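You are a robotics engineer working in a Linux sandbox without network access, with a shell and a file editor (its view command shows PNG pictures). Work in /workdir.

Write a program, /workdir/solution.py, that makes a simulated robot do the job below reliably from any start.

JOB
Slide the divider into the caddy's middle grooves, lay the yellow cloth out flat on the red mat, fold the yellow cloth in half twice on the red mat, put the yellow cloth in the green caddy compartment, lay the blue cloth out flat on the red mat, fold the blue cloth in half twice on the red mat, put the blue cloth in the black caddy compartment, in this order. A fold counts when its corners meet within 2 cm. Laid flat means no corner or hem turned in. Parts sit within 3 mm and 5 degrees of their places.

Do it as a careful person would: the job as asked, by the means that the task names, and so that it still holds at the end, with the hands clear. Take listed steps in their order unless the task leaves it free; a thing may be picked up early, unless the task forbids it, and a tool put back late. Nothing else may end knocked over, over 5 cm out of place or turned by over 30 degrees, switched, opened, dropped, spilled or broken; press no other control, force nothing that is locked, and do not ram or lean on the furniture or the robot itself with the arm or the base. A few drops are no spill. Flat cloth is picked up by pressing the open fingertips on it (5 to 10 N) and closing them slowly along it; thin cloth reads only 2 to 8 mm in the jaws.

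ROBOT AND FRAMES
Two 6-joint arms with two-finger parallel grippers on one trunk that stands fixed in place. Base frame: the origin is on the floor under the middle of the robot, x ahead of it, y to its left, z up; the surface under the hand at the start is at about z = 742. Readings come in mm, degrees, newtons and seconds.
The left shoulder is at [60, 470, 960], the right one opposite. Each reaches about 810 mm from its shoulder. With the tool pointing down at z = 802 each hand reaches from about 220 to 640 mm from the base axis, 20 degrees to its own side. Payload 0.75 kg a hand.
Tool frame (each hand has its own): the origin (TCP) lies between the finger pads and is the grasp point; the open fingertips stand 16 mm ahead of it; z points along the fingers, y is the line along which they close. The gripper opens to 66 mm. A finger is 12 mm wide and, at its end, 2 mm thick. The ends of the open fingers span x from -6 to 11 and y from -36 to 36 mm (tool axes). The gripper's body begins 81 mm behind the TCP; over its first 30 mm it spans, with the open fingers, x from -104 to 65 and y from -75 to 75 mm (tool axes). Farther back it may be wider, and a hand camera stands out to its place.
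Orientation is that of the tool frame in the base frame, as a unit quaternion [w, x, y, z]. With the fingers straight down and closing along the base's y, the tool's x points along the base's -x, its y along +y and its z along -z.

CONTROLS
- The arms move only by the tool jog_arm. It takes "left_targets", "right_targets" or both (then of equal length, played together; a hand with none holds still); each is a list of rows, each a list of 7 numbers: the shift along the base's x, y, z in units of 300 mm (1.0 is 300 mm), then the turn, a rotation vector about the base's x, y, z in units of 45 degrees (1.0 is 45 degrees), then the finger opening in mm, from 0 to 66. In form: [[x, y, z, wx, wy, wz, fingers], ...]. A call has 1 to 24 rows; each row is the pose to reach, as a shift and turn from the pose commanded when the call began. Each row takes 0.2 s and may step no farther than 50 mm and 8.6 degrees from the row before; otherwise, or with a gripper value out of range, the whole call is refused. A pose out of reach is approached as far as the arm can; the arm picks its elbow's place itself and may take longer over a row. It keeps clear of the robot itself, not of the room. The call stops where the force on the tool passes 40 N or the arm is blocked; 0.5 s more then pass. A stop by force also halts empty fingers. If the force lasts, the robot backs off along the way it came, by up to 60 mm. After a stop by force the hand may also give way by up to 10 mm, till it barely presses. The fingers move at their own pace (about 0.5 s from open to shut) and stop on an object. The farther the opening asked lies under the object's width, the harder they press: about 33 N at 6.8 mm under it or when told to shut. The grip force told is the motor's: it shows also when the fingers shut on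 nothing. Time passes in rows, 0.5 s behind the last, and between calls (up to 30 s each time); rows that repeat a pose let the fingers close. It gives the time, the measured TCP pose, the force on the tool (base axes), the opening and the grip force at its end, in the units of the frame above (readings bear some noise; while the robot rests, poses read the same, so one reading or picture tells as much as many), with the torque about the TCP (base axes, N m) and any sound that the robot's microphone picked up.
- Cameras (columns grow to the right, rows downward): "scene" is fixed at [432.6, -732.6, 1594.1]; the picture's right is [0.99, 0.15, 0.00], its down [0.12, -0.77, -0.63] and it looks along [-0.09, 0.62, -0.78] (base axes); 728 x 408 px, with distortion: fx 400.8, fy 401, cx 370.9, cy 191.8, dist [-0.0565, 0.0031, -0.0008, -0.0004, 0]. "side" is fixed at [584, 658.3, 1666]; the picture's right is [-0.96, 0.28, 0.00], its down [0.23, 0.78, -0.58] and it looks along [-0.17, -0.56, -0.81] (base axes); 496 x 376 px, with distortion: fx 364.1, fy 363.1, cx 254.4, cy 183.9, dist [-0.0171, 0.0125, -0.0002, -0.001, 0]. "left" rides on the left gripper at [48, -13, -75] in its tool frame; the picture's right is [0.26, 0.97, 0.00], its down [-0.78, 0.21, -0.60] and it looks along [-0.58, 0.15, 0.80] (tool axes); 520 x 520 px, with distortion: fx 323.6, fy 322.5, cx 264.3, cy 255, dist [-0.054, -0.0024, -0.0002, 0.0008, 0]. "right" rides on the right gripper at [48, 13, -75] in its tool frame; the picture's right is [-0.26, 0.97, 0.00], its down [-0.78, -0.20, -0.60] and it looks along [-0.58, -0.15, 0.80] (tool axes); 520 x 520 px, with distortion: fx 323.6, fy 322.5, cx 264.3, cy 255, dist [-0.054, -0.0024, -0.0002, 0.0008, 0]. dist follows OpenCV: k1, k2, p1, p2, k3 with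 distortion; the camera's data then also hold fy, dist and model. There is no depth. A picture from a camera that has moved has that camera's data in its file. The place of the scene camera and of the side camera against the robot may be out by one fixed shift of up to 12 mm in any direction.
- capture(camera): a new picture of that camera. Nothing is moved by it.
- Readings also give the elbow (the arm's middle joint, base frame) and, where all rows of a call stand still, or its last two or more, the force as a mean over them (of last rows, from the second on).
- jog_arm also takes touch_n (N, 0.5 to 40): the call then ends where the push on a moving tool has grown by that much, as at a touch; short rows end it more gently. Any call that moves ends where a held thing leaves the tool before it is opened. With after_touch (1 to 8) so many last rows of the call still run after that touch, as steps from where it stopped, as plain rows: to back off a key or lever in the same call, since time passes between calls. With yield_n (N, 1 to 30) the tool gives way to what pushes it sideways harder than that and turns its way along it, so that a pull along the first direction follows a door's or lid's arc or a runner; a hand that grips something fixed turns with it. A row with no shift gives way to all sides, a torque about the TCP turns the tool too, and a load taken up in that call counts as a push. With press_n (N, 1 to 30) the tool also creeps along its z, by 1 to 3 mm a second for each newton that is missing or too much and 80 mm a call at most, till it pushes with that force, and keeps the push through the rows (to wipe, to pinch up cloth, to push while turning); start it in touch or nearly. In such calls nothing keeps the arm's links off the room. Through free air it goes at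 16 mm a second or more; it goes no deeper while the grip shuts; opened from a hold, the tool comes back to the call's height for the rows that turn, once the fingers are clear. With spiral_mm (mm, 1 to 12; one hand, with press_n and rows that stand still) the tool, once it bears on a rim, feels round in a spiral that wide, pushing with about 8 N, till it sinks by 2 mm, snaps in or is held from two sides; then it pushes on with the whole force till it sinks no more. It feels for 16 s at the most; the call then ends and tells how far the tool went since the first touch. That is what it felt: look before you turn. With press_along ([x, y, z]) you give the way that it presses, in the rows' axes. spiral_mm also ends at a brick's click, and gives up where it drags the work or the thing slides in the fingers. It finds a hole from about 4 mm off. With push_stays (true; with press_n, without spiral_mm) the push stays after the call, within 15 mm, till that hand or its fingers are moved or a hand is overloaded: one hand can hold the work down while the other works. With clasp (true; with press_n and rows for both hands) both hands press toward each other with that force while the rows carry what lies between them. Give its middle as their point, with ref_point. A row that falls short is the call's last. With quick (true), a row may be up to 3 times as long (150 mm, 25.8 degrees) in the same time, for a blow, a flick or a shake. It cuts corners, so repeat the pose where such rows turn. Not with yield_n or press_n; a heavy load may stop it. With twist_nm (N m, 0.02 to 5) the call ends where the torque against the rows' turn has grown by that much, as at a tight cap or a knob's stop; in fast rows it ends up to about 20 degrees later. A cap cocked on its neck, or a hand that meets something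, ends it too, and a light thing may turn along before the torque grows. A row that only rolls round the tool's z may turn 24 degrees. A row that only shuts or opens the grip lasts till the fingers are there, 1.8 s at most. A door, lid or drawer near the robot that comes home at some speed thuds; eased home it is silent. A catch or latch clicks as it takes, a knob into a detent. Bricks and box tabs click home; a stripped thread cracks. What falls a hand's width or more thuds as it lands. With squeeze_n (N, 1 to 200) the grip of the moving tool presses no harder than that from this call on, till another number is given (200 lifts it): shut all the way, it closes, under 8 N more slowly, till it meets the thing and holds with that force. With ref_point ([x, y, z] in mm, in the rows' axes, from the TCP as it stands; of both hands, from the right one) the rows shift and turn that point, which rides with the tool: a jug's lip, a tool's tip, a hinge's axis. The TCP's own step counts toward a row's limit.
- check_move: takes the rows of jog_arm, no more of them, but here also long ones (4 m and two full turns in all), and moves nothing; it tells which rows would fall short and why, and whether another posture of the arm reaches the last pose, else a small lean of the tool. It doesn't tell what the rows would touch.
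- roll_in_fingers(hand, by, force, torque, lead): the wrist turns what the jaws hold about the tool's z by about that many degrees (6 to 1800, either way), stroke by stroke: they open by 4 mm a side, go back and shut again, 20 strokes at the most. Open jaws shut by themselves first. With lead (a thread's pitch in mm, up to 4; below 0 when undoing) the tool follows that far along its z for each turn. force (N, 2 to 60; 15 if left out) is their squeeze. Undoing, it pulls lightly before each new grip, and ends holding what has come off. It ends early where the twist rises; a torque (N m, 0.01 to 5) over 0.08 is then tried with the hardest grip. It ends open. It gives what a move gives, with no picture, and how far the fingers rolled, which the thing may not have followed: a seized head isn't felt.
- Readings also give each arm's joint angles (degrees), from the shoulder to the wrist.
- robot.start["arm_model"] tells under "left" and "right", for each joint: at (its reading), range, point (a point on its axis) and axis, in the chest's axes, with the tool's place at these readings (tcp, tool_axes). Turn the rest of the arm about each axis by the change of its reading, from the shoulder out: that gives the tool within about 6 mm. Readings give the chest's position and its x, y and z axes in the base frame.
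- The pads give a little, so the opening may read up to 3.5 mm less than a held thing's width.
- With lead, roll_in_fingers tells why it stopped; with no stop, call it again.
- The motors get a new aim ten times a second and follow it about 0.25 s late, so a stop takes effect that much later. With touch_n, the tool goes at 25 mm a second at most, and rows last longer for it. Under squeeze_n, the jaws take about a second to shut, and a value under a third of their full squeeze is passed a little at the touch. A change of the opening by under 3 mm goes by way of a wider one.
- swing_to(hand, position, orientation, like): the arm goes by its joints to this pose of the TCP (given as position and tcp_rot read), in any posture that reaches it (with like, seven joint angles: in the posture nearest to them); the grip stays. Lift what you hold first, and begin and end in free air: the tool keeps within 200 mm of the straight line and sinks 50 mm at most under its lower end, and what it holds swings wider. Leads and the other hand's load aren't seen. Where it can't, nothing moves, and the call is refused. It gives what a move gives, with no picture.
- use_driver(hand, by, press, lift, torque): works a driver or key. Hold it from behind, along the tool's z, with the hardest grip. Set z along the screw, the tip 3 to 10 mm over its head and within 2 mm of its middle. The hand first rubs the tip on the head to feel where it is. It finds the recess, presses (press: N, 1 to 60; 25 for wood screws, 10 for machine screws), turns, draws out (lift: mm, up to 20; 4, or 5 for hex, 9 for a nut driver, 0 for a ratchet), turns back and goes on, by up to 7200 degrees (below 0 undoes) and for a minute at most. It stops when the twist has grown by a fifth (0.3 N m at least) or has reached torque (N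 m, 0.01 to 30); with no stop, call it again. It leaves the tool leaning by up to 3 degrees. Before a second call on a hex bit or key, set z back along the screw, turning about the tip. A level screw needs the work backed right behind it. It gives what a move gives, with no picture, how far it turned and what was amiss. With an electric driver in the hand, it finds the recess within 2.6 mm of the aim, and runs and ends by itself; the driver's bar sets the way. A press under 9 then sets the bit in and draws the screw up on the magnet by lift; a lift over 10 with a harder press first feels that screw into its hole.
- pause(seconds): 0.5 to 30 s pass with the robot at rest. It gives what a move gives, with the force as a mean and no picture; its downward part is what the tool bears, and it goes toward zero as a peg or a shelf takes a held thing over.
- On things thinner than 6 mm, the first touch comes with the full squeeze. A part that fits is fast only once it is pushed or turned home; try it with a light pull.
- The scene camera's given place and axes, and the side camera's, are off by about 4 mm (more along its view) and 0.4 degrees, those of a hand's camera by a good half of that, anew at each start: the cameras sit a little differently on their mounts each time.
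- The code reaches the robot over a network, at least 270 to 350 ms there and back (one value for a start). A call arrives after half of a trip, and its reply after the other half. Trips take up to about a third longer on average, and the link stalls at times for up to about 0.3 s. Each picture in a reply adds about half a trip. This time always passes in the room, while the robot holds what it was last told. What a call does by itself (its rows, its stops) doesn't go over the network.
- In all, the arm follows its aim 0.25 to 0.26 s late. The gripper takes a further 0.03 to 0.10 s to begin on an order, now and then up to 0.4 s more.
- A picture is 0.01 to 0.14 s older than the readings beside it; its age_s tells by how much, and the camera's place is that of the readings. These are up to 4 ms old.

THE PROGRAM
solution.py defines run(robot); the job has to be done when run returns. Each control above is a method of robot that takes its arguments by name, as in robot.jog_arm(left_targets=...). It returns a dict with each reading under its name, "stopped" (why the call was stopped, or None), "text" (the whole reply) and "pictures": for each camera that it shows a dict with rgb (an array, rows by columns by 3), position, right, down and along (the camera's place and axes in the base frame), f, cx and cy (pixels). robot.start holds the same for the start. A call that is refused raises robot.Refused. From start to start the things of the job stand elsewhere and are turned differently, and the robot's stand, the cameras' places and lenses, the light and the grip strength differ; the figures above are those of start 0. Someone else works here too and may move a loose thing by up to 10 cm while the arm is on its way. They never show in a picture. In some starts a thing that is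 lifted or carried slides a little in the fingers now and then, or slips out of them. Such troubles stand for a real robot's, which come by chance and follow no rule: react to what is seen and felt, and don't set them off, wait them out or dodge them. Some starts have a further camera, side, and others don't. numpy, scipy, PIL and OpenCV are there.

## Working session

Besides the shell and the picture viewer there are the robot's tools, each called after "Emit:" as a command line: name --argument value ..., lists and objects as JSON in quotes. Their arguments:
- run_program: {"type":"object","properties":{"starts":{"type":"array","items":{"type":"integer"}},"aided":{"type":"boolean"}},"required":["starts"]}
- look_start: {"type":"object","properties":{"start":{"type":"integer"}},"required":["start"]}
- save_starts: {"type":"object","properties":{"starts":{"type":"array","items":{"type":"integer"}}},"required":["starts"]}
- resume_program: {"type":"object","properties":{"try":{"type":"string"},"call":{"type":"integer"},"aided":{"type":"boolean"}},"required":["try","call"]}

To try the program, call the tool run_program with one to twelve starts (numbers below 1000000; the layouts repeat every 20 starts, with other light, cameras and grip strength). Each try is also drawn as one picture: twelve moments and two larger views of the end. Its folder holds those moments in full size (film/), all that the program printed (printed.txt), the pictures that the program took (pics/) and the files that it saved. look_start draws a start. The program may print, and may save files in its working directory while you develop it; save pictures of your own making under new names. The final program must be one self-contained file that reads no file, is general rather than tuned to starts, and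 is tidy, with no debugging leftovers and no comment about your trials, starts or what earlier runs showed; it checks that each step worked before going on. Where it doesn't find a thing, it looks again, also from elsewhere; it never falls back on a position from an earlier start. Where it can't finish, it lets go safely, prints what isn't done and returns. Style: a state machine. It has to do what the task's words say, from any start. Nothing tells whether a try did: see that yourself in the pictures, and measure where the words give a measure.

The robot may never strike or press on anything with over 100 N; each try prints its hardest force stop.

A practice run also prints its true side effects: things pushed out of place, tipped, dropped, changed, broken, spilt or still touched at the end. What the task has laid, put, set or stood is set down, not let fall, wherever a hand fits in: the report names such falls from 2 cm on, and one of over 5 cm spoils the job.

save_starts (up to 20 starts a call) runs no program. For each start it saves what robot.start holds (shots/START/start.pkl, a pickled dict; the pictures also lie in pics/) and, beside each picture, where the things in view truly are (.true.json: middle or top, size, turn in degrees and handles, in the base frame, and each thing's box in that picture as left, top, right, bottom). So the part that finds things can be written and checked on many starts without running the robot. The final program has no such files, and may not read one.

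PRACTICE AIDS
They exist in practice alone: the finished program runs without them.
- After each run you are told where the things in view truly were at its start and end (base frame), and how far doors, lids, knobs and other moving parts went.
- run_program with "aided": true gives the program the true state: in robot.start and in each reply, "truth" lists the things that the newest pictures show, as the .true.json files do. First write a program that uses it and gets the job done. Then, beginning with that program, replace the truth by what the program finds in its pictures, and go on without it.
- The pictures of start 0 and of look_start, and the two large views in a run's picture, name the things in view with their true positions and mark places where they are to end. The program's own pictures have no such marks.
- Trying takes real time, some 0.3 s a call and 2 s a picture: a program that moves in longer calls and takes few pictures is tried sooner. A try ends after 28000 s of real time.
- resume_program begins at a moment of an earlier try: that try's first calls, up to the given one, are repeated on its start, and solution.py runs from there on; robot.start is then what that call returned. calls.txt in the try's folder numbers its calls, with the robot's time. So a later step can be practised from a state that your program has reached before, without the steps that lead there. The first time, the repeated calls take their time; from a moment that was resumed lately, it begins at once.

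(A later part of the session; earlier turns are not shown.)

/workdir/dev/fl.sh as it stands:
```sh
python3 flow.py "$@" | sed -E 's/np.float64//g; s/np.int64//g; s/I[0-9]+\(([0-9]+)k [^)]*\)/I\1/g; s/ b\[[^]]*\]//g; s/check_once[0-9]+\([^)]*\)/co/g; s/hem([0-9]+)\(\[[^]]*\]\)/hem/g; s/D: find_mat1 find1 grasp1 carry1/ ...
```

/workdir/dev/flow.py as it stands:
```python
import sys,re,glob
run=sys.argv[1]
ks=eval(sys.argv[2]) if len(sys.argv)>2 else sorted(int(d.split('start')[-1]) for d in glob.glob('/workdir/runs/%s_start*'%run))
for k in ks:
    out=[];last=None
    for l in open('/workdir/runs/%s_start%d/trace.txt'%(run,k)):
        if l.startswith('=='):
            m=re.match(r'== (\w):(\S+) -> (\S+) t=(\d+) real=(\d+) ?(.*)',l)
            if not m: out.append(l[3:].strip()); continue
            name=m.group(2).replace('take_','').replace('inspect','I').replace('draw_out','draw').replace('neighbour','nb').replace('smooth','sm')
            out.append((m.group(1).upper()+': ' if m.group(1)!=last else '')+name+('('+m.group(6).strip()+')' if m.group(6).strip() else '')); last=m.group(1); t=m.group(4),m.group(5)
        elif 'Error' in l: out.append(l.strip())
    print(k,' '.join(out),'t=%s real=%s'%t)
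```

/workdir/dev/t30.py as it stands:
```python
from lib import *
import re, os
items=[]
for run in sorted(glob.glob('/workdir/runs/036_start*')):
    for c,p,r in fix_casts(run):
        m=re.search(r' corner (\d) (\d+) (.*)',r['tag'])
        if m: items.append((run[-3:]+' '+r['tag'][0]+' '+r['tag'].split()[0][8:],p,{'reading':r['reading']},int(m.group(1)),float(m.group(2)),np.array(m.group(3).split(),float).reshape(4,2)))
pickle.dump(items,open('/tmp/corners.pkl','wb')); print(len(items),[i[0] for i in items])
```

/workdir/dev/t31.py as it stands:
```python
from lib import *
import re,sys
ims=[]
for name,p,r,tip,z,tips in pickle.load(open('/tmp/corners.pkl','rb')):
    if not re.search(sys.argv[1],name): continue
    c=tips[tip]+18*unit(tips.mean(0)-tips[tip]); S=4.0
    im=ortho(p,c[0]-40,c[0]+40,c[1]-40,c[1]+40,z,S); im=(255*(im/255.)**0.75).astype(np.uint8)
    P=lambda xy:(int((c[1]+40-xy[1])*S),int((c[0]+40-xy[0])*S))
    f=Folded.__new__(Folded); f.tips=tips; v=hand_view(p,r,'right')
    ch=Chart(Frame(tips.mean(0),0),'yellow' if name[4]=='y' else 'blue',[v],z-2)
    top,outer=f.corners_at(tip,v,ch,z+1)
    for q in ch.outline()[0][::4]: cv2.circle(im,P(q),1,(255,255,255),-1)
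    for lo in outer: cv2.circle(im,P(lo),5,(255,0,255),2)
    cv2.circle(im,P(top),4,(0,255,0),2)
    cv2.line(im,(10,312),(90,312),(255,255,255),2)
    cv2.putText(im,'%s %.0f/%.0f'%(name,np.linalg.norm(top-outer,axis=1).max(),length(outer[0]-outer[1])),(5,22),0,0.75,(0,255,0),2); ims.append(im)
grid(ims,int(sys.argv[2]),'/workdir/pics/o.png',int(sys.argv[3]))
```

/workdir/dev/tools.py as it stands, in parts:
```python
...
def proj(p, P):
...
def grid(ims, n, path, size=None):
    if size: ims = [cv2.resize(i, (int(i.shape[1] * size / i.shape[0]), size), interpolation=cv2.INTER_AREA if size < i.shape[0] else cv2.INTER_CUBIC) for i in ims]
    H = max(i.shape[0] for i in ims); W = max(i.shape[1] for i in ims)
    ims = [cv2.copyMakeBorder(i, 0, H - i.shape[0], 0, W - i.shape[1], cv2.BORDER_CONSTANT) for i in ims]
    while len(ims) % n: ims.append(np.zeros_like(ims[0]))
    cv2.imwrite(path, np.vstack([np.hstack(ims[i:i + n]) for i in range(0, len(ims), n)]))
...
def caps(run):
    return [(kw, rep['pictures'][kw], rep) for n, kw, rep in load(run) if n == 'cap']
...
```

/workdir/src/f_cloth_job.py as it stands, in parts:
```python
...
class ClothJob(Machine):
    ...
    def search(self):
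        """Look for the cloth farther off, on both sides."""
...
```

```bash
cd /workdir; cat src/f_cloth_job.py
```

```text
# ---------------------------------------------------------------- the work on one cloth

PINCH_TRIES = ((0.3, 7), (1.3, 10), (-1.0, 10))


def lookout(rig, mat, hand, x=10, y=205, z=1025, yaw=127):
    """A pose high on the hand's own side of the mat, its camera looking inward."""
    side = SIDE[hand]
    return rig.arms[hand].leaning(at(mat.world([x, y * side]), z), mat.yaw - yaw * side, grip=OPEN)


class ClothJob(Machine):
    FIRST = "inspect"
    LIMITS = dict(inspect=130, search=5, fetch=8, take_any=24, draw_out=50, take_tail=70, take_neighbour=36, smooth=26,
                  unroll=30, pull=30, comb=50, turn_out=30, fold_once=10, check_once=16, bare_hem=20, take_hem=30,
                  take_crease=14, fold_twice=8, check_twice=40, tidy=30, gather=20, peel=28, take_packet=18, stow=6,
                  check_stowed=20)
    PACKET = np.array([392.0, -42.0])
    CORNER_CARE = ("comb", "comb", "turn_out", "comb", "turn_out", "comb", "turn_out", "comb")

    def __init__(self, rig, mat, caddy, colour, side):
        self.rig, self.mat, self.caddy, self.colour, self.side = rig, mat, caddy, colour, side
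        self.views, self.chart = [], None
        self.missed, self.flaws = [], {}
        self.holder, self.last, self.smoothed, self.slid, self.bared = None, None, 0, 0, 0
        self.cornered, self.drawn, self.crease, self.hem_pinch = False, 0, None, None
        self.tended = np.zeros(4, int)
        self.lies, self.two_layers, self.tidied, self.fumbled, self.stray = {}, 0.0, 0, 0, None
        self.lane = mat.origin[1] / 2

    @property
    def compartment(self):
        return self.caddy.world([self.side * Caddy.COMPARTMENT, 0])

    @property
    def turns_over(self):
        """Whether the packet has to be turned over for its open side to lie toward the divider."""
        return self.compartment[0] < self.caddy.origin[0]

    # -- looking

    def see(self, poses, fixed=False):
        for hand in poses:
            self.rig.untangle(hand)
        self.rig.move(poses)
        self.views = [self.rig.look(hand, self.mat) for hand in poses]
        self.views += [self.rig.look(camera) for camera in self.rig.fixed if fixed]
        self.chart = Chart(self.mat, self.colour, self.views)
        return self.chart.area > 3000

    def see_mat(self):
        return self.see({hand: lookout(self.rig, self.mat, hand) for hand in HANDS})

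    def see_packet(self):
        place = Frame(self.PACKET, self.mat.yaw)
        return self.see({hand: lookout(self.rig, place, hand, 0, 150, 930, 90) for hand in HANDS})

    def is_on_mat(self):
        return (np.abs(self.mat.local(self.chart.outline()[0])) < MAT_HALF + 3).all()

    def is_spread(self):
        """Whether the cloth lies flat on the mat, the tips of its corners apart."""
        quad = Quad(self.chart)
        return (self.is_on_mat() and quad.free > 0.85 and quad.sides.min() > CLOTH - 8
                and self.chart.area > 0.975 * CLOTH ** 2 and quad.missing.max() < 20 and quad.wavy < 8)

    def best_corner(self, hand, cost, reach=38):
        def total(corner):
            return corner.doubt + cost(corner) + 1.5 * sum(length(corner.tip - tip) < 25 for tip in self.missed)

        corners = [corner for corner in self.chart.corners(reach)
                   if corner_pinch(self.rig, hand, corner, corner.inward, OPEN, 0) is not None]
        return min(corners, key=total, default=None)

    def near_corners(self):
        """The two ends of the hem nearest to the robot, if the cloth lies mostly open."""
        if self.chart.area < 0.56 * CLOTH ** 2:
            return None
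        corners = self.chart.corners()
        ends = {hand: min(corners, key=lambda corner: length(corner.tip - spot) + 4 * corner.doubt)
                for hand, spot in zip(HANDS, Quad(self.chart).corners)}
        return ends if 200 < length(ends["left"].tip - ends["right"].tip) < CLOTH + 35 else None

    # -- taking hold

    def take(self, corners, closings, opening, turn_by, depth):
        """Pinch corners, aiming again from just above them. Gives whether all are held."""
        rig, hands = self.rig, list(corners)

        def aim(hand, attempt):
            corner = corners[hand]
            closing = closings[hand] if attempt < 2 else left_of(closings[hand]) + closings[hand]
            pose = corner_pinch(rig, hand, corner, closing, opening, turn_by, depth + 5 * attempt)
            if pose and length(pose.lean) > 8:
                return corner_pinch(rig, hand, corner, closing, opening, turn_by, depth + 5 * attempt + 4) or pose
            return pose

        def spaced(poses):
            return apart(rig, poses) if len(poses) > 1 else poses

        for attempt, (tilt, press) in enumerate(PINCH_TRIES):
            aims = {hand: aim(hand, attempt) for hand in corners}
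            if None in aims.values() or rig.move({hand: viewing(pose) for hand, pose in spaced(aims).items()}):
                break
            closer = Chart(self.mat, self.colour, self.views + [rig.look(hand, self.mat) for hand in corners])
            if closer.area < 3000:
                break
            for hand, corner in corners.items():
                again = min(closer.corners(corner.reach), default=corner,
                            key=lambda other: length(other.tip - corner.tip) + 4 * other.doubt)
                corners[hand] = again if length(again.tip - corner.tip) < (40 if attempt else 25) else corner
            if any(np.linalg.norm(closer.outline()[0] - corner.tip, axis=1).min() > 15 for corner in corners.values()):
                break
            aims = spaced({hand: aim(hand, attempt) or pose for hand, pose in aims.items()})
            self.lies.update({hand: heading(corner.inward) - aims[hand].yaw for hand, corner in corners.items()})
            if pinch(rig, {hand: tilted(pose, toward(rig.arms[hand].radial(pose.tip)), tilt)
                           for hand, pose in aims.items()}, press=press):
                self.missed = []
                return True
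            corners = {hand: corner for hand, corner in corners.items() if not rig.holds(hand)}
            unpinch(rig, corners, opening)
        self.missed += [corner.tip for corner in corners.values()]
        let_go(rig, [hand for hand in hands if rig.holds(hand)], opening)
        return False

    def take_along_hem(self, hand, corner, opening, turn_by, depth):
        longer = max(corner.runs, key=lambda end: length(end - corner.tip))
        return self.take({hand: corner}, {hand: unit(longer - corner.tip)}, opening, turn_by, depth)

    def start_again(self):
        let_go(self.rig, [hand for hand in HANDS if self.rig.arms[hand].grip == 0], OPEN, MAT_Z + 18)
        return "inspect"

    # -- states

    def inspect(self):
        if not (self.see_mat() and self.is_on_mat()):
            self.views += [self.rig.look(camera) for camera in self.rig.fixed]
            rough = Chart(self.mat, self.colour, self.views)
            x, y = self.mat.local(rough.middle) if rough.area > 3000 else (30, 320)
            self.chart = rough
            if y > 150:
                self.see({"left": lookout(self.rig, self.mat, "left", x - 20, y + 60, 1025, 90)}, fixed=True)
            if self.chart.area < 3000:
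                return "search"
        last, self.last, share = self.last, None, self.chart.area / CLOTH ** 2
        if self.is_spread():
            worst, tucked = self.worst_corner(), Quad(self.chart).missing.max() > 10.5
            if worst is not None:
                return self.CORNER_CARE[self.tended[worst]]
            self.flaws[f"turning out a corner of the {self.colour} cloth"] = tucked
            return "smooth" if tucked and self.smoothed < 4 and self.near_corners() else "fold_once"
        if last == "smooth" and share > 0.7:
            return "unroll"
        if last in ("unroll", "corner") and share > 0.88:
            return "pull"
        if last == "pull" and share > 0.93 and self.slid < 2:
            return "unroll"
        return "smooth" if self.smoothed < 4 and self.near_corners() else "take_any"

    def search(self):
        """Look for the cloth farther off, on both sides."""
        rig = self.rig
        x, y = 90 * toward(135 * self.visits["search"]) + [0, 340]
        if self.see({"left": lookout(rig, self.mat, "left", x, y, 1060, 70)}, fixed=True):
            return "fetch"
        caddy, self.views = see_caddy(rig, self.mat, self.caddy, self.visits["search"] - 1)
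        self.caddy = caddy or self.caddy
        self.chart = Chart(self.caddy, self.colour, self.views, Caddy.FLOOR + 3)
        return "fetch" if self.chart.area > 3000 else "inspect"

    def fetch(self):
        """Pinch the cloth wherever there is room for the fingers, and bring it to the middle of the mat."""
        rig, chart = self.rig, self.chart
        spots = chart.mat.world(np.argwhere(chart.mask) + chart.LOW)
        local = np.abs(self.caddy.local(spots))
        room = np.minimum(np.abs((Caddy.HALF - local).min(axis=1)), np.where(local[:, 1] < 140, local[:, 0], 99))
        depth = ndimage.distance_transform_edt(chart.mask)[chart.mask]
        spot = spots[np.argmax(np.minimum(depth, 45) - 3 * np.maximum(45 - room, 0) - spots[:, 0] / 50)]
        hand = "left" if self.mat.local(spot)[1] > 0 else "right"
        pose = pinch_at(rig, hand, spot, toward(rig.arms[hand].radial(spot) + 90), PINCH + 8, z=Caddy.FLOOR + 4)
        if pose and not rig.move({hand: pose.but(by=120 * UP)}) and pinch(rig, {hand: pose}, press=9):
            far, near = self.mat.world([20, -SIDE[hand] * 20]), self.mat.world([-60, SIDE[hand] * 70])
            rig.move({hand: [Pose(at(xy, z), pose.yaw, grip=0) for xy, z in
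                             ((spot, 1080), (far, 1080), (far, 950), (near, 790))]}, step=36)
        return self.start_again()

    def take_any(self):
        """Take the corner that looks most like a true one, lying flat."""
        self.holder = "left" if self.mat.local(self.chart.middle)[1] > 30 else "right"

        points = self.chart.outline()[0]

        def cost(corner):
            """A point with the whole diagonal behind it is a true corner, whatever its shape."""
            sure = np.linalg.norm(points - corner.tip, axis=1).max() > 1.2 * CLOTH
            hem = min(max(length(end - corner.tip) for end in corner.runs), 100)
            return length(corner.tip - self.mat.origin) / 200 - hem / 100 - sure * (0.8 * corner.doubt + 1)

        corner = self.best_corner(self.holder, cost, 17)
        if corner is None:
            return "fetch"
        self.smoothed, self.drawn, self.cornered = 0, 0, False
        turn_by = wrap(heading(np.subtract(*self.trail())) - heading(corner.inward))
        face_down = 180 * (abs(turn_by) > 163)
        if not self.take_along_hem(self.holder, corner, PINCH, wrap(turn_by + face_down), 12):
            return "inspect"
        self.lies[self.holder] += face_down
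        return "draw_out"

    def trail(self):
        """Where the holding hand begins and ends when it draws the cloth out."""
        side, y = SIDE[self.holder], 0.6 * self.mat.origin[1]
        return np.array([265, y - side * 170]), np.array([620, y + side * 130])

    def draw_out(self):
        """Let the cloth hang from one hand and draw it over the mat, so that a corner trails behind."""
        rig, hand, (start, end) = self.rig, self.holder, self.trail()
        now, radial = rig.pose(hand), rig.arms[hand].radial((start + end) / 2)
        yaw = heading(start - end) - self.lies[hand] + (0, 30, -30)[self.drawn % 3]
        yaw = radial + np.clip(wrap(yaw - radial), -140, 140)
        hang = 400 if self.cornered or self.drawn % 2 == 0 else 300
        here = now.tip[:2]
        way = [Pose(at(here, 980), now.yaw, grip=0), Pose(at((here + start) / 2, 1215), yaw, grip=0),
               Pose(at(start, 1215), yaw, grip=0)]
        fall = [Pose(at(start + share * (end - start), MAT_Z + height), yaw, grip=0)
                for share, height in ((0.1, hang + 18), (0.75, 0.6 * hang), (1, 108))]
        self.drawn += 1
        ways = {hand: way, OTHER[hand]: rig.way_aside(OTHER[hand])[1:] if rig.pose(OTHER[hand]).tip[2] > 880 else
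                rig.way_aside(OTHER[hand])}
        if rig.move(ways):
            return self.start_again()
        if self.visits["draw_out"] > 1:
            shake(rig, hand)
        rig.pause(3.5)
        return self.start_again() if rig.move({hand: fall}, step=32) or not rig.holds(hand) else "take_tail"

    def tail(self):
        """The point of the cloth that lies farthest from the holding hand, and the way to it."""
        points, anchor = self.chart.outline()[0], self.rig.pose(self.holder).tip[:2]
        end = points[np.linalg.norm(points - anchor, axis=1).argmax()]
        return end, end - anchor

    def take_tail(self):
        """Take the trailing corner if it lies flat. Held by two opposite corners, the cloth is laid as a triangle."""
        rig, hand, anchor = self.rig, OTHER[self.holder], self.rig.pose(self.holder).tip[:2]
        spot = np.array([0.62, 0.38]) @ self.trail()

        def cost(corner):
            return (length(self.tail()[1]) - length(corner.tip - anchor)) / 15

        for distance in (350, 300):
            if not self.see({hand: rig.arms[hand].aiming(at(spot, MAT_Z), -SIDE[hand] * 130, 8, distance)}, fixed=True):
                return self.start_again()
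            spot = self.tail()[0]
            if self.views[0].inside(self.views[0].project(at(spot, MAT_Z)), 45).all():
                break
        corner, farthest = self.best_corner(hand, cost), length(self.tail()[1])
        sure = farthest > (328 if self.visits["take_tail"] == 1 else 305)
        bearable = 9 if sure or self.drawn > 2 else (0.7 + 0.6 * self.drawn) * (2.4 if farthest < 270 else 1)
        if corner is None or corner.doubt + cost(corner) > bearable or len(self.missed) > 1:
            self.missed = []
            return "draw_out" if self.drawn < (2 if farthest < 235 else 3) else "gather"
        nearer = min(corner.edges, key=lambda edge: edge[0])
        if not self.take({hand: corner}, {hand: nearer}, PINCH, -SIDE[hand] * 100, 14):
            return "take_tail"
        opposite = farthest > (270 if self.cornered else 290)
        if opposite and not lay(rig, (282, self.mat.origin[1] + 20), 90, held_gap(rig) + 10, 205, 320):
            return self.start_again()
        let_go(rig, [self.holder], OPEN, MAT_Z + (4 if opposite else 20))
        self.holder, self.cornered, self.drawn = hand, True, 0
        return "take_neighbour" if opposite else "draw_out"

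    def gather(self):
        """Lay a cloth that stays bunched so that its lowest end is easy to take."""
        rig, hand, hang = self.rig, self.holder, min(length(self.tail()[1]) + 80, 330)
        start, yaw = np.array([310, self.lane - 80]), rig.pose(hand).yaw
        rig.park(OTHER[hand])
        for stations, rest in ((((140, hang + 50), (-20, hang + 40)), 6), (((20, hang - 25), (hang - 20, 40)), 0)):
< truncated lines 282-353 >
... return "inspect"

    def pull(self):
        """Slide the cloth back, which draws the last wrinkles out."""
        reaches = self.chart.outline()[0][:, 0]
        wanted = max(2 * self.shortfall() + 10, reaches.max() - self.mat.origin[0] - MAT_HALF[0] + 30)
        self.slide_by_side(0, max(min(wanted, reaches.min() - 265), 20))
        self.last = "pull"
        return "inspect"

    def worst_corner(self):
        """The number of the spread cloth's corner that most needs turning out, or None."""
        excess = Quad(self.chart).missing - np.select([self.tended == 0, self.tended < len(self.CORNER_CARE)], [6.5, 8.5], 99)
        return int(excess.argmax()) if excess.max() > 0 else None

    def tend_corner(self):
        """The hand for the worst corner, the place where its tip belongs, the way inward, and how much is missing."""
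        quad, worst = Quad(self.chart), self.worst_corner()
        self.last = "corner"
        self.tended[worst] += 1
        corner = quad.corners[worst]
        return "right" if worst in (1, 2) else "left", corner, unit(self.chart.middle - corner), quad.missing[worst]

    def comb(self):
        """Lay down a corner that curls up: skim outward over it, and press on its tip."""
        rig, (hand, corner, inward, _) = self.rig, self.tend_corner()
        pose = pinch_at(rig, hand, corner + 5 * inward, inward, 3.0)
        if pose and touch_down(rig, {hand: pose}, {hand: 3 * inward}, (30, 15, 6, 0)):
            rig.jog({hand: [rig.read(hand)] * 12}, press_n=8, press_along=DOWN)
        lift_off(rig, [hand])
        return "inspect"

    def turn_out(self):
        """Free a corner that is folded under or over: roll it inward, then draw its tip back out."""
        rig, tries = self.rig, self.tended[self.worst_corner()]
        hand, corner, inward, missing = self.tend_corner()
        outstretched = inward[0] < 0
        roll = (24 + 2 * tries + 16 * outstretched) * inward
        pose = wiping(rig, hand, corner + (missing + 6 + 2 * outstretched) * inward, roll)
        sweep(rig, {hand: pose}, {hand: roll})
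        if pose and self.see({hand: viewing(pose).but(grip=OPEN)}):
            points = self.chart.outline()[0]
            front = points[points @ inward < (points @ inward).min() + 3]
            spot = front.mean(axis=0) + max(np.ptp(front @ left_of(inward)) / 2 - 8, 4) * inward
            shift = corner - 12 * inward - spot
            sweep(rig, {hand: wiping(rig, hand, spot, shift)}, {hand: shift}, rest=8)
        return "inspect"

    def look_closer(self, poses):
        """Look from just above some pinches. Gives whether the cloth still lies as before."""
        rig = self.rig
        if rig.move({hand: [pose.but(by=at((0, SIDE[hand] * max(0, 130 - SIDE[hand] * pose.tip[1]) * (len(poses) - 1)), 150)),
                            pose.but(by=100 * UP)] for hand, pose in poses.items()}):
            return False
        views = [rig.look(hand, self.mat) for hand in poses]
        stayed = not Chart(self.mat, self.colour, views).has_left(self.chart)
        self.views += views
        self.chart = Chart(self.mat, self.colour, self.views)
        return stayed and self.chart.area > 3000

    def pinch_surely(self, poses, tries=PINCH_TRIES):
        """Pinch, and pinch again with a hand that has missed. Gives whether all hold."""
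        rig = self.rig
        for tilt, press in tries:
            pinch(rig, {hand: tilted(pose, toward(rig.arms[hand].radial(pose.tip)), tilt)
                        for hand, pose in poses.items()}, press=press)
            poses = {hand: pose for hand, pose in poses.items() if not (rig.holds(hand) and rig.opening(hand) < 7)}
            if not poses:
                return True
            unpinch(rig, poses, PINCH)
        return False

    def fold_once(self):
        """Lift the cloth by the ends of its middle line, and lay the hanging halves down together."""
        rig = self.rig

        def aim():
            _, right, _, left = Quad(self.chart).middles
            inward = unit(left - right)
            poses = {hand: line_pinch(rig, hand, end + 1.5 * left_of(inward) - 12 * SIDE[hand] * inward, -SIDE[hand] * inward)
                     for hand, end in zip(HANDS, (left, right))}
            return None if None in poses.values() else poses

        poses = aim()
        if poses is None:
            self.last = "unroll"
            return "pull"
        if not (self.look_closer(poses) and self.pinch_surely(aim() or poses)):
            return self.start_again()
        lay(rig, (426, 81), 0, held_gap(rig) + 18, 124, 185, (20, 0))
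        let_go(rig, HANDS, 22, MAT_Z + 11, (0, 14))
        self.bared = self.fumbled = 0
        return "check_once"

    def check_once(self):
        if not self.see_mat():
            return "inspect"
        shape = Folded(self.chart)
        if shape.sides[::2].max() > 200 or shape.sides[1::2].min() < 220:
            return "inspect"
        met = shape.sides[::2].max() < 160 and 280 < shape.sides[1] < CLOTH + 15 and self.chart.area < 46800
        return "bare_hem" if met else "peel"

    def hem(self):
        """The middle of the halved cloth's open side, and the way from there to the middle of its crease."""
        _, hem, _, crease = Folded(self.chart).middles
        return hem, unit(crease - hem)

    def bare_hem(self):
        """Slide the middle of the upper hem back a little, so that the lower one can be pinched."""
        hem, inward = self.hem()
        self.crease = Folded(self.chart).middles[3]
        pose = line_pinch(self.rig, "right", hem + 2.5 * left_of(inward) + (22 + 8 * self.bared) * inward, inward)
        sweep(self.rig, {"right": pose and pose.but(grip=PINCH)}, {"right": (18 if self.bared else 21) * inward})
        self.bared += 1
        return "take_hem"

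    def take_hem(self):
        """Pinch the lower hem and lift it a little, to see that no cloth stays on the mat under it."""
        rig, before = self.rig, self.hem()[0]

        def aim():
            hem, inward = self.hem()
            return line_pinch(rig, "right", hem + (0.3 + 3 * self.fumbled) * inward + 2 * left_of(inward), inward)

        pose = aim()
        if pose is None or not self.look_closer({"right": pose}):
            return "check_once"
        pose, (hem, inward) = aim() or pose, self.hem()
        if (hem - before) @ inward > 9 and self.bared < 3:
            return "check_once"
        if not self.pinch_surely({"right": pose}, [PINCH_TRIES[self.fumbled]]):
            self.fumbled += 1
            return "take_hem" if self.fumbled < len(PINCH_TRIES) else "peel"
        now = self.hem_pinch = rig.pose("right")
        for _ in range(2):
            rig.move({"right": now.but(lean=29 * inward).with_tip_at(at(now.tip[:2] + 8 * inward, MAT_Z + 36))}, step=15)
        under = hem + np.moveaxis(np.mgrid[6:30, -10:10], 0, -1) @ [inward, left_of(inward)]
        seen = rig.look("right").colours_at(np.dstack([under, np.full(under.shape[:2], MAT_Z)]))
        left = ((seen.bright > 12) & ~seen.is_shaded_mat()).sum() / max((seen.bright > 12).sum(), 1)
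        return "take_crease" if rig.holds("right") and left < 0.25 else self.put_hem_back()

    def put_hem_back(self):
        for _ in range(2):
            self.rig.move({"right": self.hem_pinch}, step=15)
        unpinch(self.rig, ["right"], PINCH)
        return "check_once" if self.bared < 3 else "peel"

    def take_crease(self):
        """Pinch the ridge that the lifted hem raises in the crease, at its very edge, where both layers are one."""
        rig, held = self.rig, self.rig.pose("right")
        inward = unit(held.tip[:2] - self.crease)

        def aim(depth, lean):
            points, across = self.chart.outline()[0] - self.crease, left_of(inward)
            edge = np.mean([points[np.linalg.norm(points - side * across, axis=1).argmin()] @ inward for side in (20, -20)])
            pose = line_pinch(rig, "left", self.crease + (edge + depth) * inward - 1.5 * across, inward, camera_inside=True)
            pose = pose and pose.but(grip=40.0, lean=max(pose.lean, lean * inward, key=length)).with_tip_at(pose.tip)
            return pose and apart(rig, {"left": pose, "right": held}, ["left"])["left"]

        for depth, thinnest in ((-0.5, 0.9), (2, 0.9), (4.5, 0.6), (7, 0.6)):
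            pose = aim(depth, 14)
            if pose is None or rig.move({"left": [pose.but(by=at(-away * inward, height))
                                                  for away, height in ((120, 140), (30, 100))]}):
                break
            closer = Chart(self.mat, self.colour, [rig.look("left", self.mat)])
            self.chart = closer if closer.area > 300 else self.chart
            if pinch(rig, {"left": aim(depth, 7) or pose}) and thinnest < rig.opening("left") < 6:
                return "fold_twice"
            let_go(rig, ["left"], 40)
        return self.put_hem_back()

    def fold_twice(self):
        """Lift the halved cloth by the ends of its middle line, and lay it down as before."""
        self.two_layers, self.tidied, self.fumbled = self.rig.opening("right"), 0, 0
        lay(self.rig, self.PACKET + [64, 0], 90, 155, 124, -210, (10, 10))
        let_go(self.rig, HANDS, 22, MAT_Z + 4, (4, 0), (18, 0))
        return "check_twice"

    def corner_gap(self, tip, floor):
        """Look closely at the packet's tip where the corners meet. Gives how far the top one lies from the others."""
        rig, shape = self.rig, Folded(self.chart)
        spot, arm = at(shape.tips[tip], floor + 5), rig.arms["right"]
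        sight = heading(self.chart.middle - spot[:2])
        yaw = arm.radial(spot) + np.clip(sight - arm.radial(spot), -135, 135)
        rig.move({"right": arm.aiming(spot + at(28 * toward(sight + 52), 0), yaw, 38 if floor == MAT_Z else 34, 190, sight)})
        view = rig.look("right")
        closer = Chart(self.chart.mat, self.colour, [view], floor + 3)
        top, outer = shape.corners_at(tip, view, closer if closer.area > 3000 else self.chart, floor + 6)
        self.stray = top + 30 * toward(sight), 0.85 * (outer.mean(axis=0) - top), floor
        return np.linalg.norm(outer - top, axis=1).max()

    def check_twice(self):
        if not self.see_packet():
            return "inspect"
        if Folded(self.chart).sides.max() > 161 + 3 * self.tidied or not 19000 < self.chart.area < 25200:
            return "peel"
        gap = self.corner_gap(1, MAT_Z)
        if gap < 15 + 2 * self.tidied:
            return "take_packet"
        return "tidy" if gap < 30 and self.tidied < 3 else "peel"

    def tidy(self):
        """Slide the packet's top layer until its corner lies on the others."""
        spot, shift, floor = self.stray
        pose = pinch_at(self.rig, "right", spot, toward(90), 12.0, z=floor + 4)
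        if pose and not self.rig.move({"right": pose.but(by=90 * UP)}):
            sweep(self.rig, {"right": pose}, {"right": shift})
        self.tidied += 1
        return "check_twice" if floor == MAT_Z else "check_stowed"

    def peel(self):
        """Take the top layer of a badly folded cloth by its corner, and turn it back like a page."""
        rig, depth, self.last = self.rig, 10 if self.last == "gather" else 40, None
        if not self.see_mat():
            return "inspect"
        corner = self.best_corner("right", lambda corner: corner.tip @ toward(32) / 10)
        if corner is None or not self.take({"right": corner}, {"right": toward(0)}, PINCH, -85, depth):
            return "inspect"
        now = rig.pose("right")
        way = self.PACKET + [160, -95] - now.tip[:2]
        rig.move({"right": [now.but(by=at(share * way, height)) for share, height in ((0.15, 80), (0.55, 95), (1, 58))]},
                 step=22)
        self.holder, self.cornered, self.drawn, self.smoothed = "right", True, 0, 0
        return "draw_out" if rig.holds("right") else self.start_again()

    def take_packet(self):
        """Pinch all four layers at the middle of the last crease."""
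        rig, shape = self.rig, Folded(self.chart)
        rig.park("left")
        self.caddy = see_caddy(rig, self.mat, self.caddy)[0] or self.caddy
        edge, inward = shape.middles[2], shape.inwards[2]
        pose = edge_pinch(rig, "right", edge, inward, 27 + 8 * self.fumbled, 4, 140 if self.turns_over else -90)
        if pose is None or rig.move({"right": viewing(pose)}):
            return "peel"
        if Chart(self.mat, self.colour, [rig.look("right", self.mat)]).has_left(self.chart):
            return "check_twice"
        self.lies["right"] = heading(inward) - pose.yaw
        if (pinch(rig, {"right": pose}, {"right": inward * (pose.grip / 2 + 4)}, 3)
                and rig.opening("right") > 1.25 + self.two_layers / 2):
            return "stow"
        let_go(rig, ["right"], 30, MAT_Z + 8, -20 * inward)
        self.fumbled += 1
        return "check_twice" if self.fumbled < 4 else "peel"

    def stow(self):
        """Let the packet hang, and lay it into the compartment over the near wall."""
        rig, now, way = self.rig, self.rig.pose("right"), toward(-90 + wrap(self.caddy.yaw, 180))
        inward, facing = toward(now.yaw + self.lies["right"]), way if self.turns_over else -way
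        turn_by = wrap(heading(facing) - heading(inward))
        roll = now.lean @ left_of(inward)

        def station(along, height, tilt=0):
            tip = at(self.compartment + along * way, Caddy.FLOOR + height)
            return Pose(tip, now.yaw + turn_by, roll * left_of(facing) - tilt * way, 0).with_tip_at(tip)

        rise = [now.but(lean=roll * left_of(inward)).with_tip_at(now.tip + at(inward * shift, height))
                for shift, height in ((25, 90), (50, 190))]
        stopped = rig.move({"right": rise + [station(-120, 190)]}, step=34) or rig.move({"right": station(-120, 175)}, rest=3)
        if rig.holds("right") and not stopped:
            rig.move({"right": [station(-120, 145), station(-65, 122), station(0, 60, 10), station(40, 24, 20),
                                station(56, 14, 20)]}, step=22)
        let_go(rig, ["right"], 26, Caddy.FLOOR + 12 if rig.holds("right") else np.inf, 8 * way)
        self.tidied = 0
        return "check_stowed"

    def check_stowed(self):
        rig = self.rig
        rig.move({"right": [rig.pose("right").but(by=60 * UP, grip=OPEN),
                            rig.arms["right"].aiming(at(self.compartment + [0, 25], Caddy.FLOOR), -90, -2, 370)]})
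        self.views = [rig.look("right")]
        self.chart = Chart(self.caddy, self.colour, self.views, Caddy.FLOOR + 4)
        if self.chart.area < 3000:
            return "inspect"
        if Folded(self.chart).sides.max() > 175 or self.chart.area < 17000:
            return "fetch"
        gap = self.corner_gap(3 if self.turns_over else 0, Caddy.FLOOR)
        self.flaws[f"bringing the corners of the stowed {self.colour} cloth together"] = gap > 20
        return "done" if gap < 17 + self.tidied or self.tidied > 2 else "tidy"
```

```bash
cd /workdir/dev; rm -f ../pics/o.png; python3 t30.py; timeout 100 python3 t31.py "." 6 300; sh fl.sh 036 | cut -c1-900
```

```text
24 ['294 b twice1', '294 b twice2', '295 b twice1', '295 b twice2', '296 b twice1', '296 b twice2', '297 b twice1', '297 b twice2', '298 b twice1', '298 b twice2', '299 b twice1', '299 b twice2', '300 b twice1', '300 b twice2', '301 b twice1', '301 b twice2', '302 b twice1', '302 b twice2', '303 b twice1', '303 b twice2', '304 y twice1', '304 y twice2', '305 y twice1', '305 y twice2']
294 D: find_mat1 set_divider1 B: I27 any draw t340 nb I75 sm I76 unroll I87 pull I87 fold_once co bare_hem hem1 crease1 fold_twice1 ct(21.9k [146 146 140 150] [7, -1, 4]) tidy ct(22.7k [146 145 142 150] [1, -0, -0]) ct t=347 real=957
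295 D: find_mat1 set_divider1 B: I28 any draw t343 nb I74 sm I78 unroll I86 fold_once co bare_hem hem1 co bare_hem hem2 crease1 fold_twice1 ct(22.4k [141 148 141 143] [4, -1, 1]) tidy ct(22.8k [144 148 144 143] [10, 7, -1]) ct t=358 real=989
296 D: find_mat1 set_divider1 B: I28 any draw t335 nb I74 sm I76 unroll I87 pull I88 fold_once co bare_hem hem1 crease1 fold_twice1 ct(22.3k [146 148 139 150] [10, -2, 1]) tidy ct(22.4k [146 143 142 148] [2, 0, -1]) ct t=349 real=967
297 D: find_mat1 set_divider1 B: I27 any draw t337 nb I74 sm I76 unroll I87 pull I88 fold_once co bare_hem hem1 crease1 fold_twice1 ct(22.4k [143 144 139 152] [2, 0, -0]) tidy ct(22.3k [145 142 142 145] [6, 2, -2]) ct t=350 real=995
298 D: find_mat1 set_divider1 B: I28 any draw t332 nb I74 sm I78 unroll I88 pull I88 fold_once co bare_hem hem1 crease1 fold_twice1 ct(22.5k [151 143 142 153] [4, -1, 2]) tidy ct(22.9k [155 141 143 153] [8, 5, -0]) ct t=372 real=1033
299 D: find_mat1 set_divider1 B: I27 any draw t336 nb I72 sm I79 unroll I87 fold_once co bare_hem hem1 crease1 fold_twice1 ct(22.5k [142 149 140 152] [1, -0, -0]) tidy ct(23.1k [147 147 141 143] [9, 6, -1]) ct t=327 real=889
300 D: find_mat1 set_divider1 B: I28 any draw t323 draw t330 nb I74 sm I77 unroll I87 fold_once co bare_hem hem1 crease1 fold_twice1 ct(22.1k [146 145 140 149] [2, -1, 0]) tidy ct(22.4k [145 144 143 144] [8, 5, -1]) ct t=342 real=945
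301 D: find_mat1 set_divider1 B: I27 any draw t338 nb I74 sm I76 unroll I87 fold_once co bare_hem hem1 crease1 fold_twice1 ct(22.5k [144 149 140 150] [4, -1, 1]) tidy ct(23.0k [148 147 142 143] [12, 9, -2]) ct t=343 real=975
302 D: find_mat1 set_divider1 B: I28 any draw t340 nb I76 sm I77 unroll I88 fold_once co bare_hem hem1 crease1 fold_twice1 ct(22.5k [153 142 129 140] [21, -0, 17]) tidy ct(22.3k [143 148 131 141] [9, 6, -1]) ct t=387 real=1092
303 D: find_mat1 set_divider1 B: I27 any draw t336 nb I72 sm I76 unroll I86 pull I87 fold_once co bare_hem hem1 crease1 fold_twice1 ct(22.4k [142 148 141 149] [6, -2, 0]) tidy ct(22.7k [144 146 143 147] [16, 13, -1]) ct t=352 real=1010
304 D: find_mat1 set_divider1 Y: I25 any draw t312 nb I74 sm I81 unroll I88 fold_once co bare_hem hem1 crease1 fold_twice1 ct(22.0k [148 143 133 135] [6, 4, -0]) tidy ct(22.0k [146 142 137 134] [16, 13, -0]) ct t=336 real=934
305 D: find_mat1 set_divider1 Y: I25 any draw t297 nb I76 sm I79 unroll I88 fold_once co bare_hem hem1 crease1 fold_twice1 ct(22.8k [150 143 142 137] [8, -1, 2]) tidy ct(22.2k [147 142 145 134] [2, 0, -1]) ct t=311 real=905
```

View /workdir/pics/o.png

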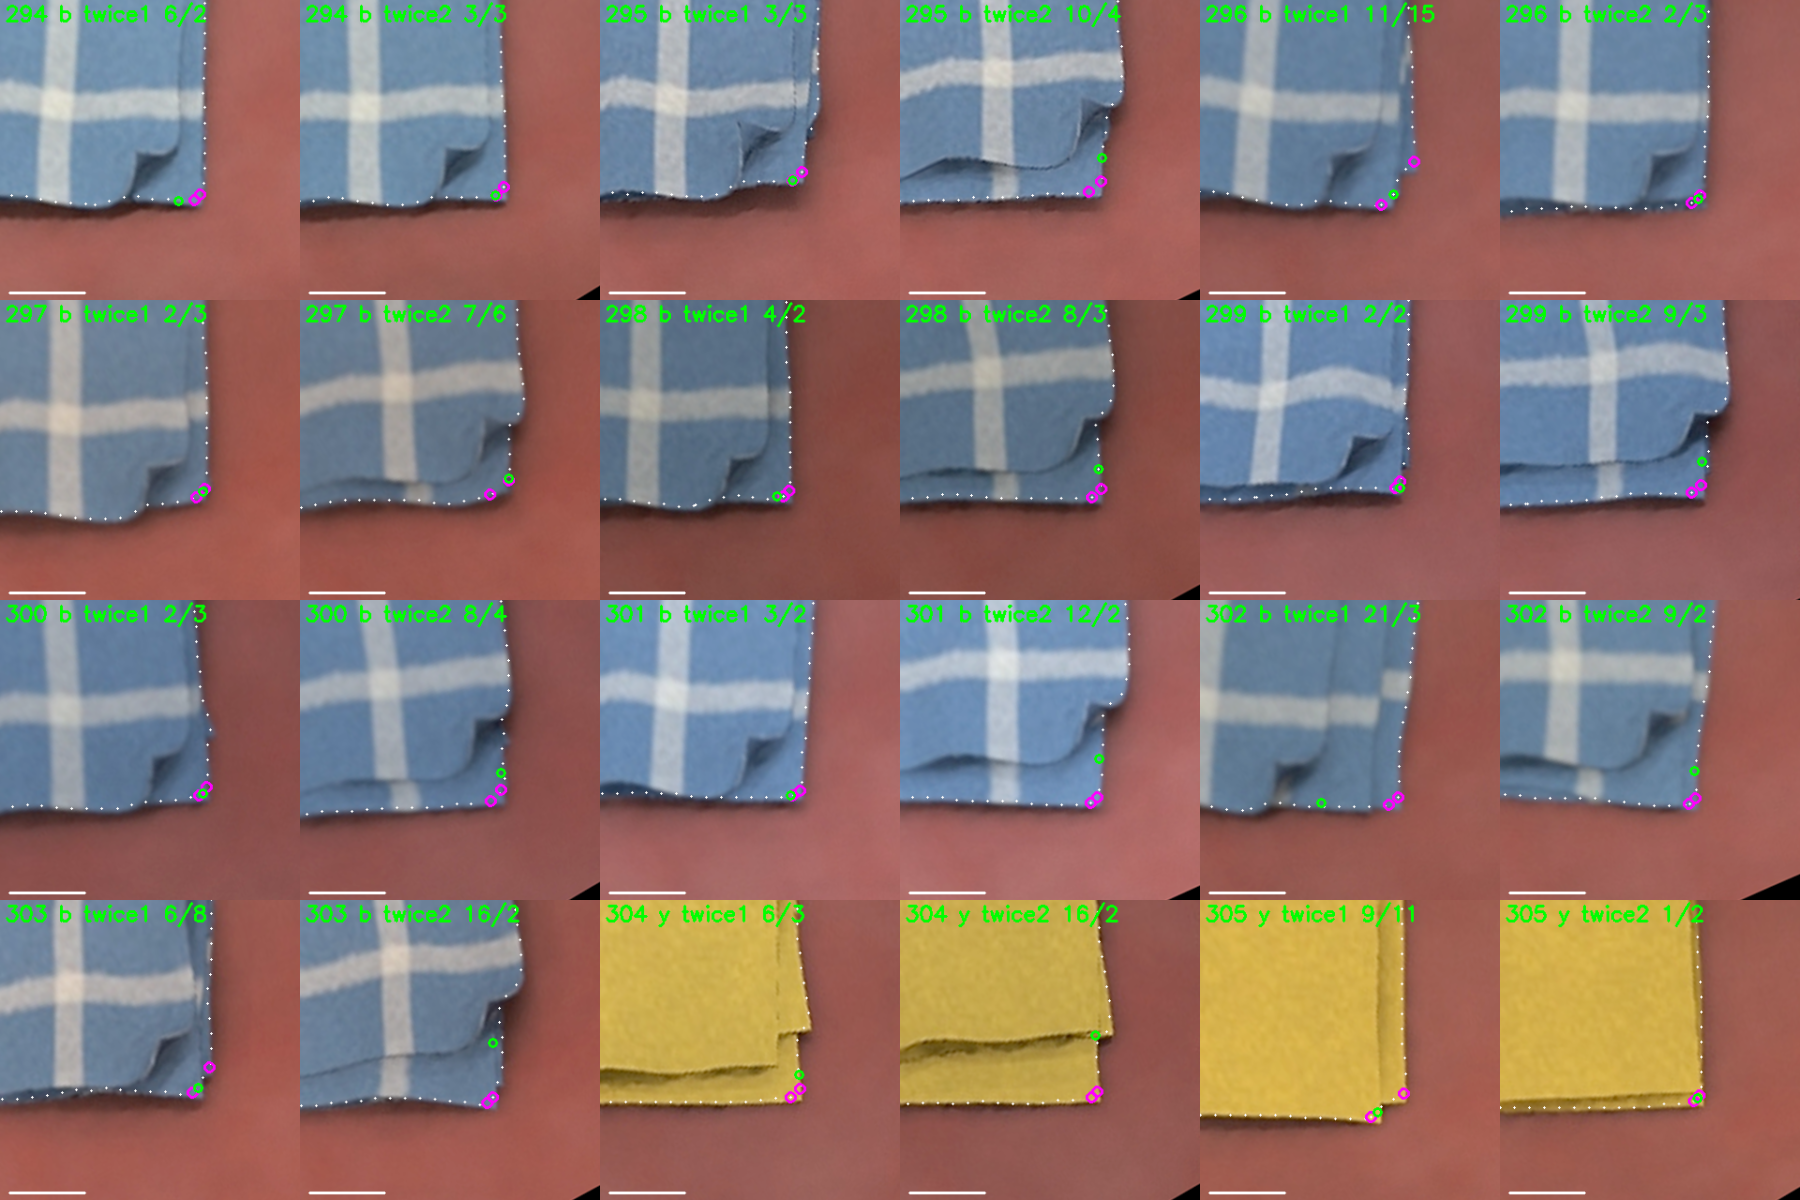

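```bash
cd /workdir/dev; rm -f ../pics/o.png; cat show.py | head -30; timeout 100 python3 show.py 036 "list(range(294,306))" "edge" 6 320 right
```

```text
import sys; sys.path.insert(0,'/workdir/dev')
from lib import *
def pics(run, pats, cams=None, half=330, centre=(450,20,880)):
    out=[]
    for k,p,r in caps(run):
        if any(re.search(t, r['tag']) for t in pats) and (cams is None or k in cams):
            im=p['rgb'][:,:,::-1].copy()
            if k in('scene','side'):
                u,v=proj(p,[centre])[0]; h=int(half*p['f']/np.linalg.norm(np.array(centre)-p['position']))
                im=cv2.getRectSubPix(im,(2*h,2*h),(float(u),float(v))); im=cv2.resize(im,(520,520),interpolation=cv2.INTER_CUBIC)
            cv2.putText(im,'%s %s %s'%(run.split('start')[-1],k[:2],r['tag']),(5,28),0,0.95,(0,255,0),2)
            out.append(im)
    return out
import re
if __name__=='__main__':
    ims=[]
    for k in eval(sys.argv[2]):
        ims+=pics('/workdir/runs/%s_start%d'%(sys.argv[1],k),sys.argv[3].split(','),sys.argv[6].split(',') if len(sys.argv)>6 else None)
    grid(ims,int(sys.argv[4]),'/workdir/pics/o.png',int(sys.argv[5]))
```

View /workdir/pics/o.png

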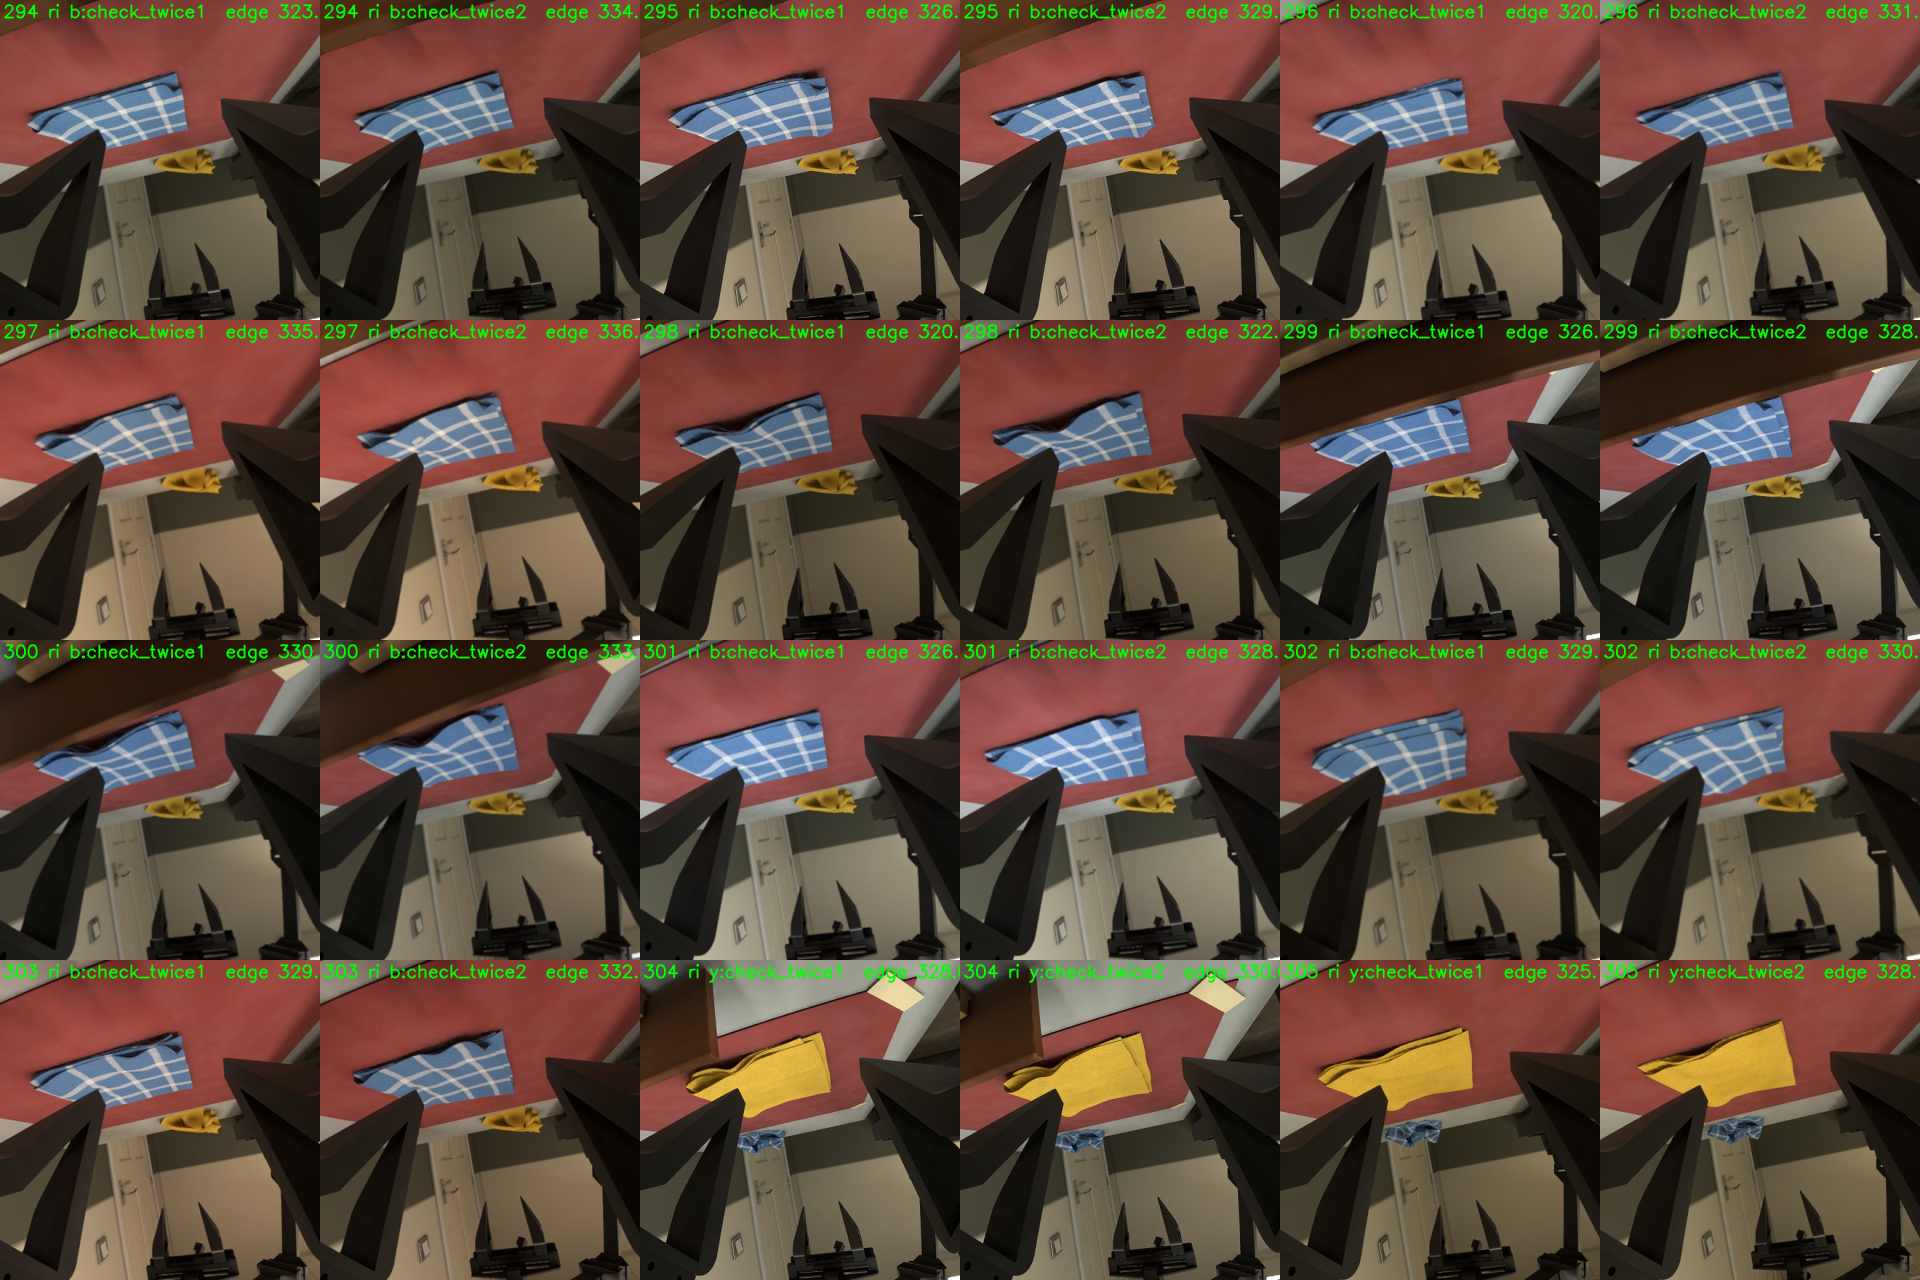

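```bash
cd /workdir/dev; rm -f ../pics/o.png; cat > t40.py <<'E'
from lib import *
import re
ims=[]
for k in list(range(294,306,2))+list(range(295,306,2)):
    for c,p,r in caps('/workdir/runs/036_start%d'%k):
        m=re.search(r'twice(\d).*edge (\S+) (\S+)',r['tag'])
        if m and c=='right':
            u,v=proj(p,[(float(m.group(2))+14,float(m.group(3)),744)])[0]
            im=cv2.resize(cv2.getRectSubPix(p['rgb'][:,:,::-1].copy(),(90,90),(float(u),float(v))),(320,320),interpolation=cv2.INTER_CUBIC)[::-1,::-1]
            im=(255*(im/255.)**0.55).astype(np.uint8).copy()
            cv2.putText(im,'%d %s'%(k,m.group(1)),(5,25),0,.8,(0,255,0),2); ims.append(im)
grid(ims,6,'/workdir/pics/o.png',320)
E
timeout 40 python3 t40.py
```

```text
(no output)
```

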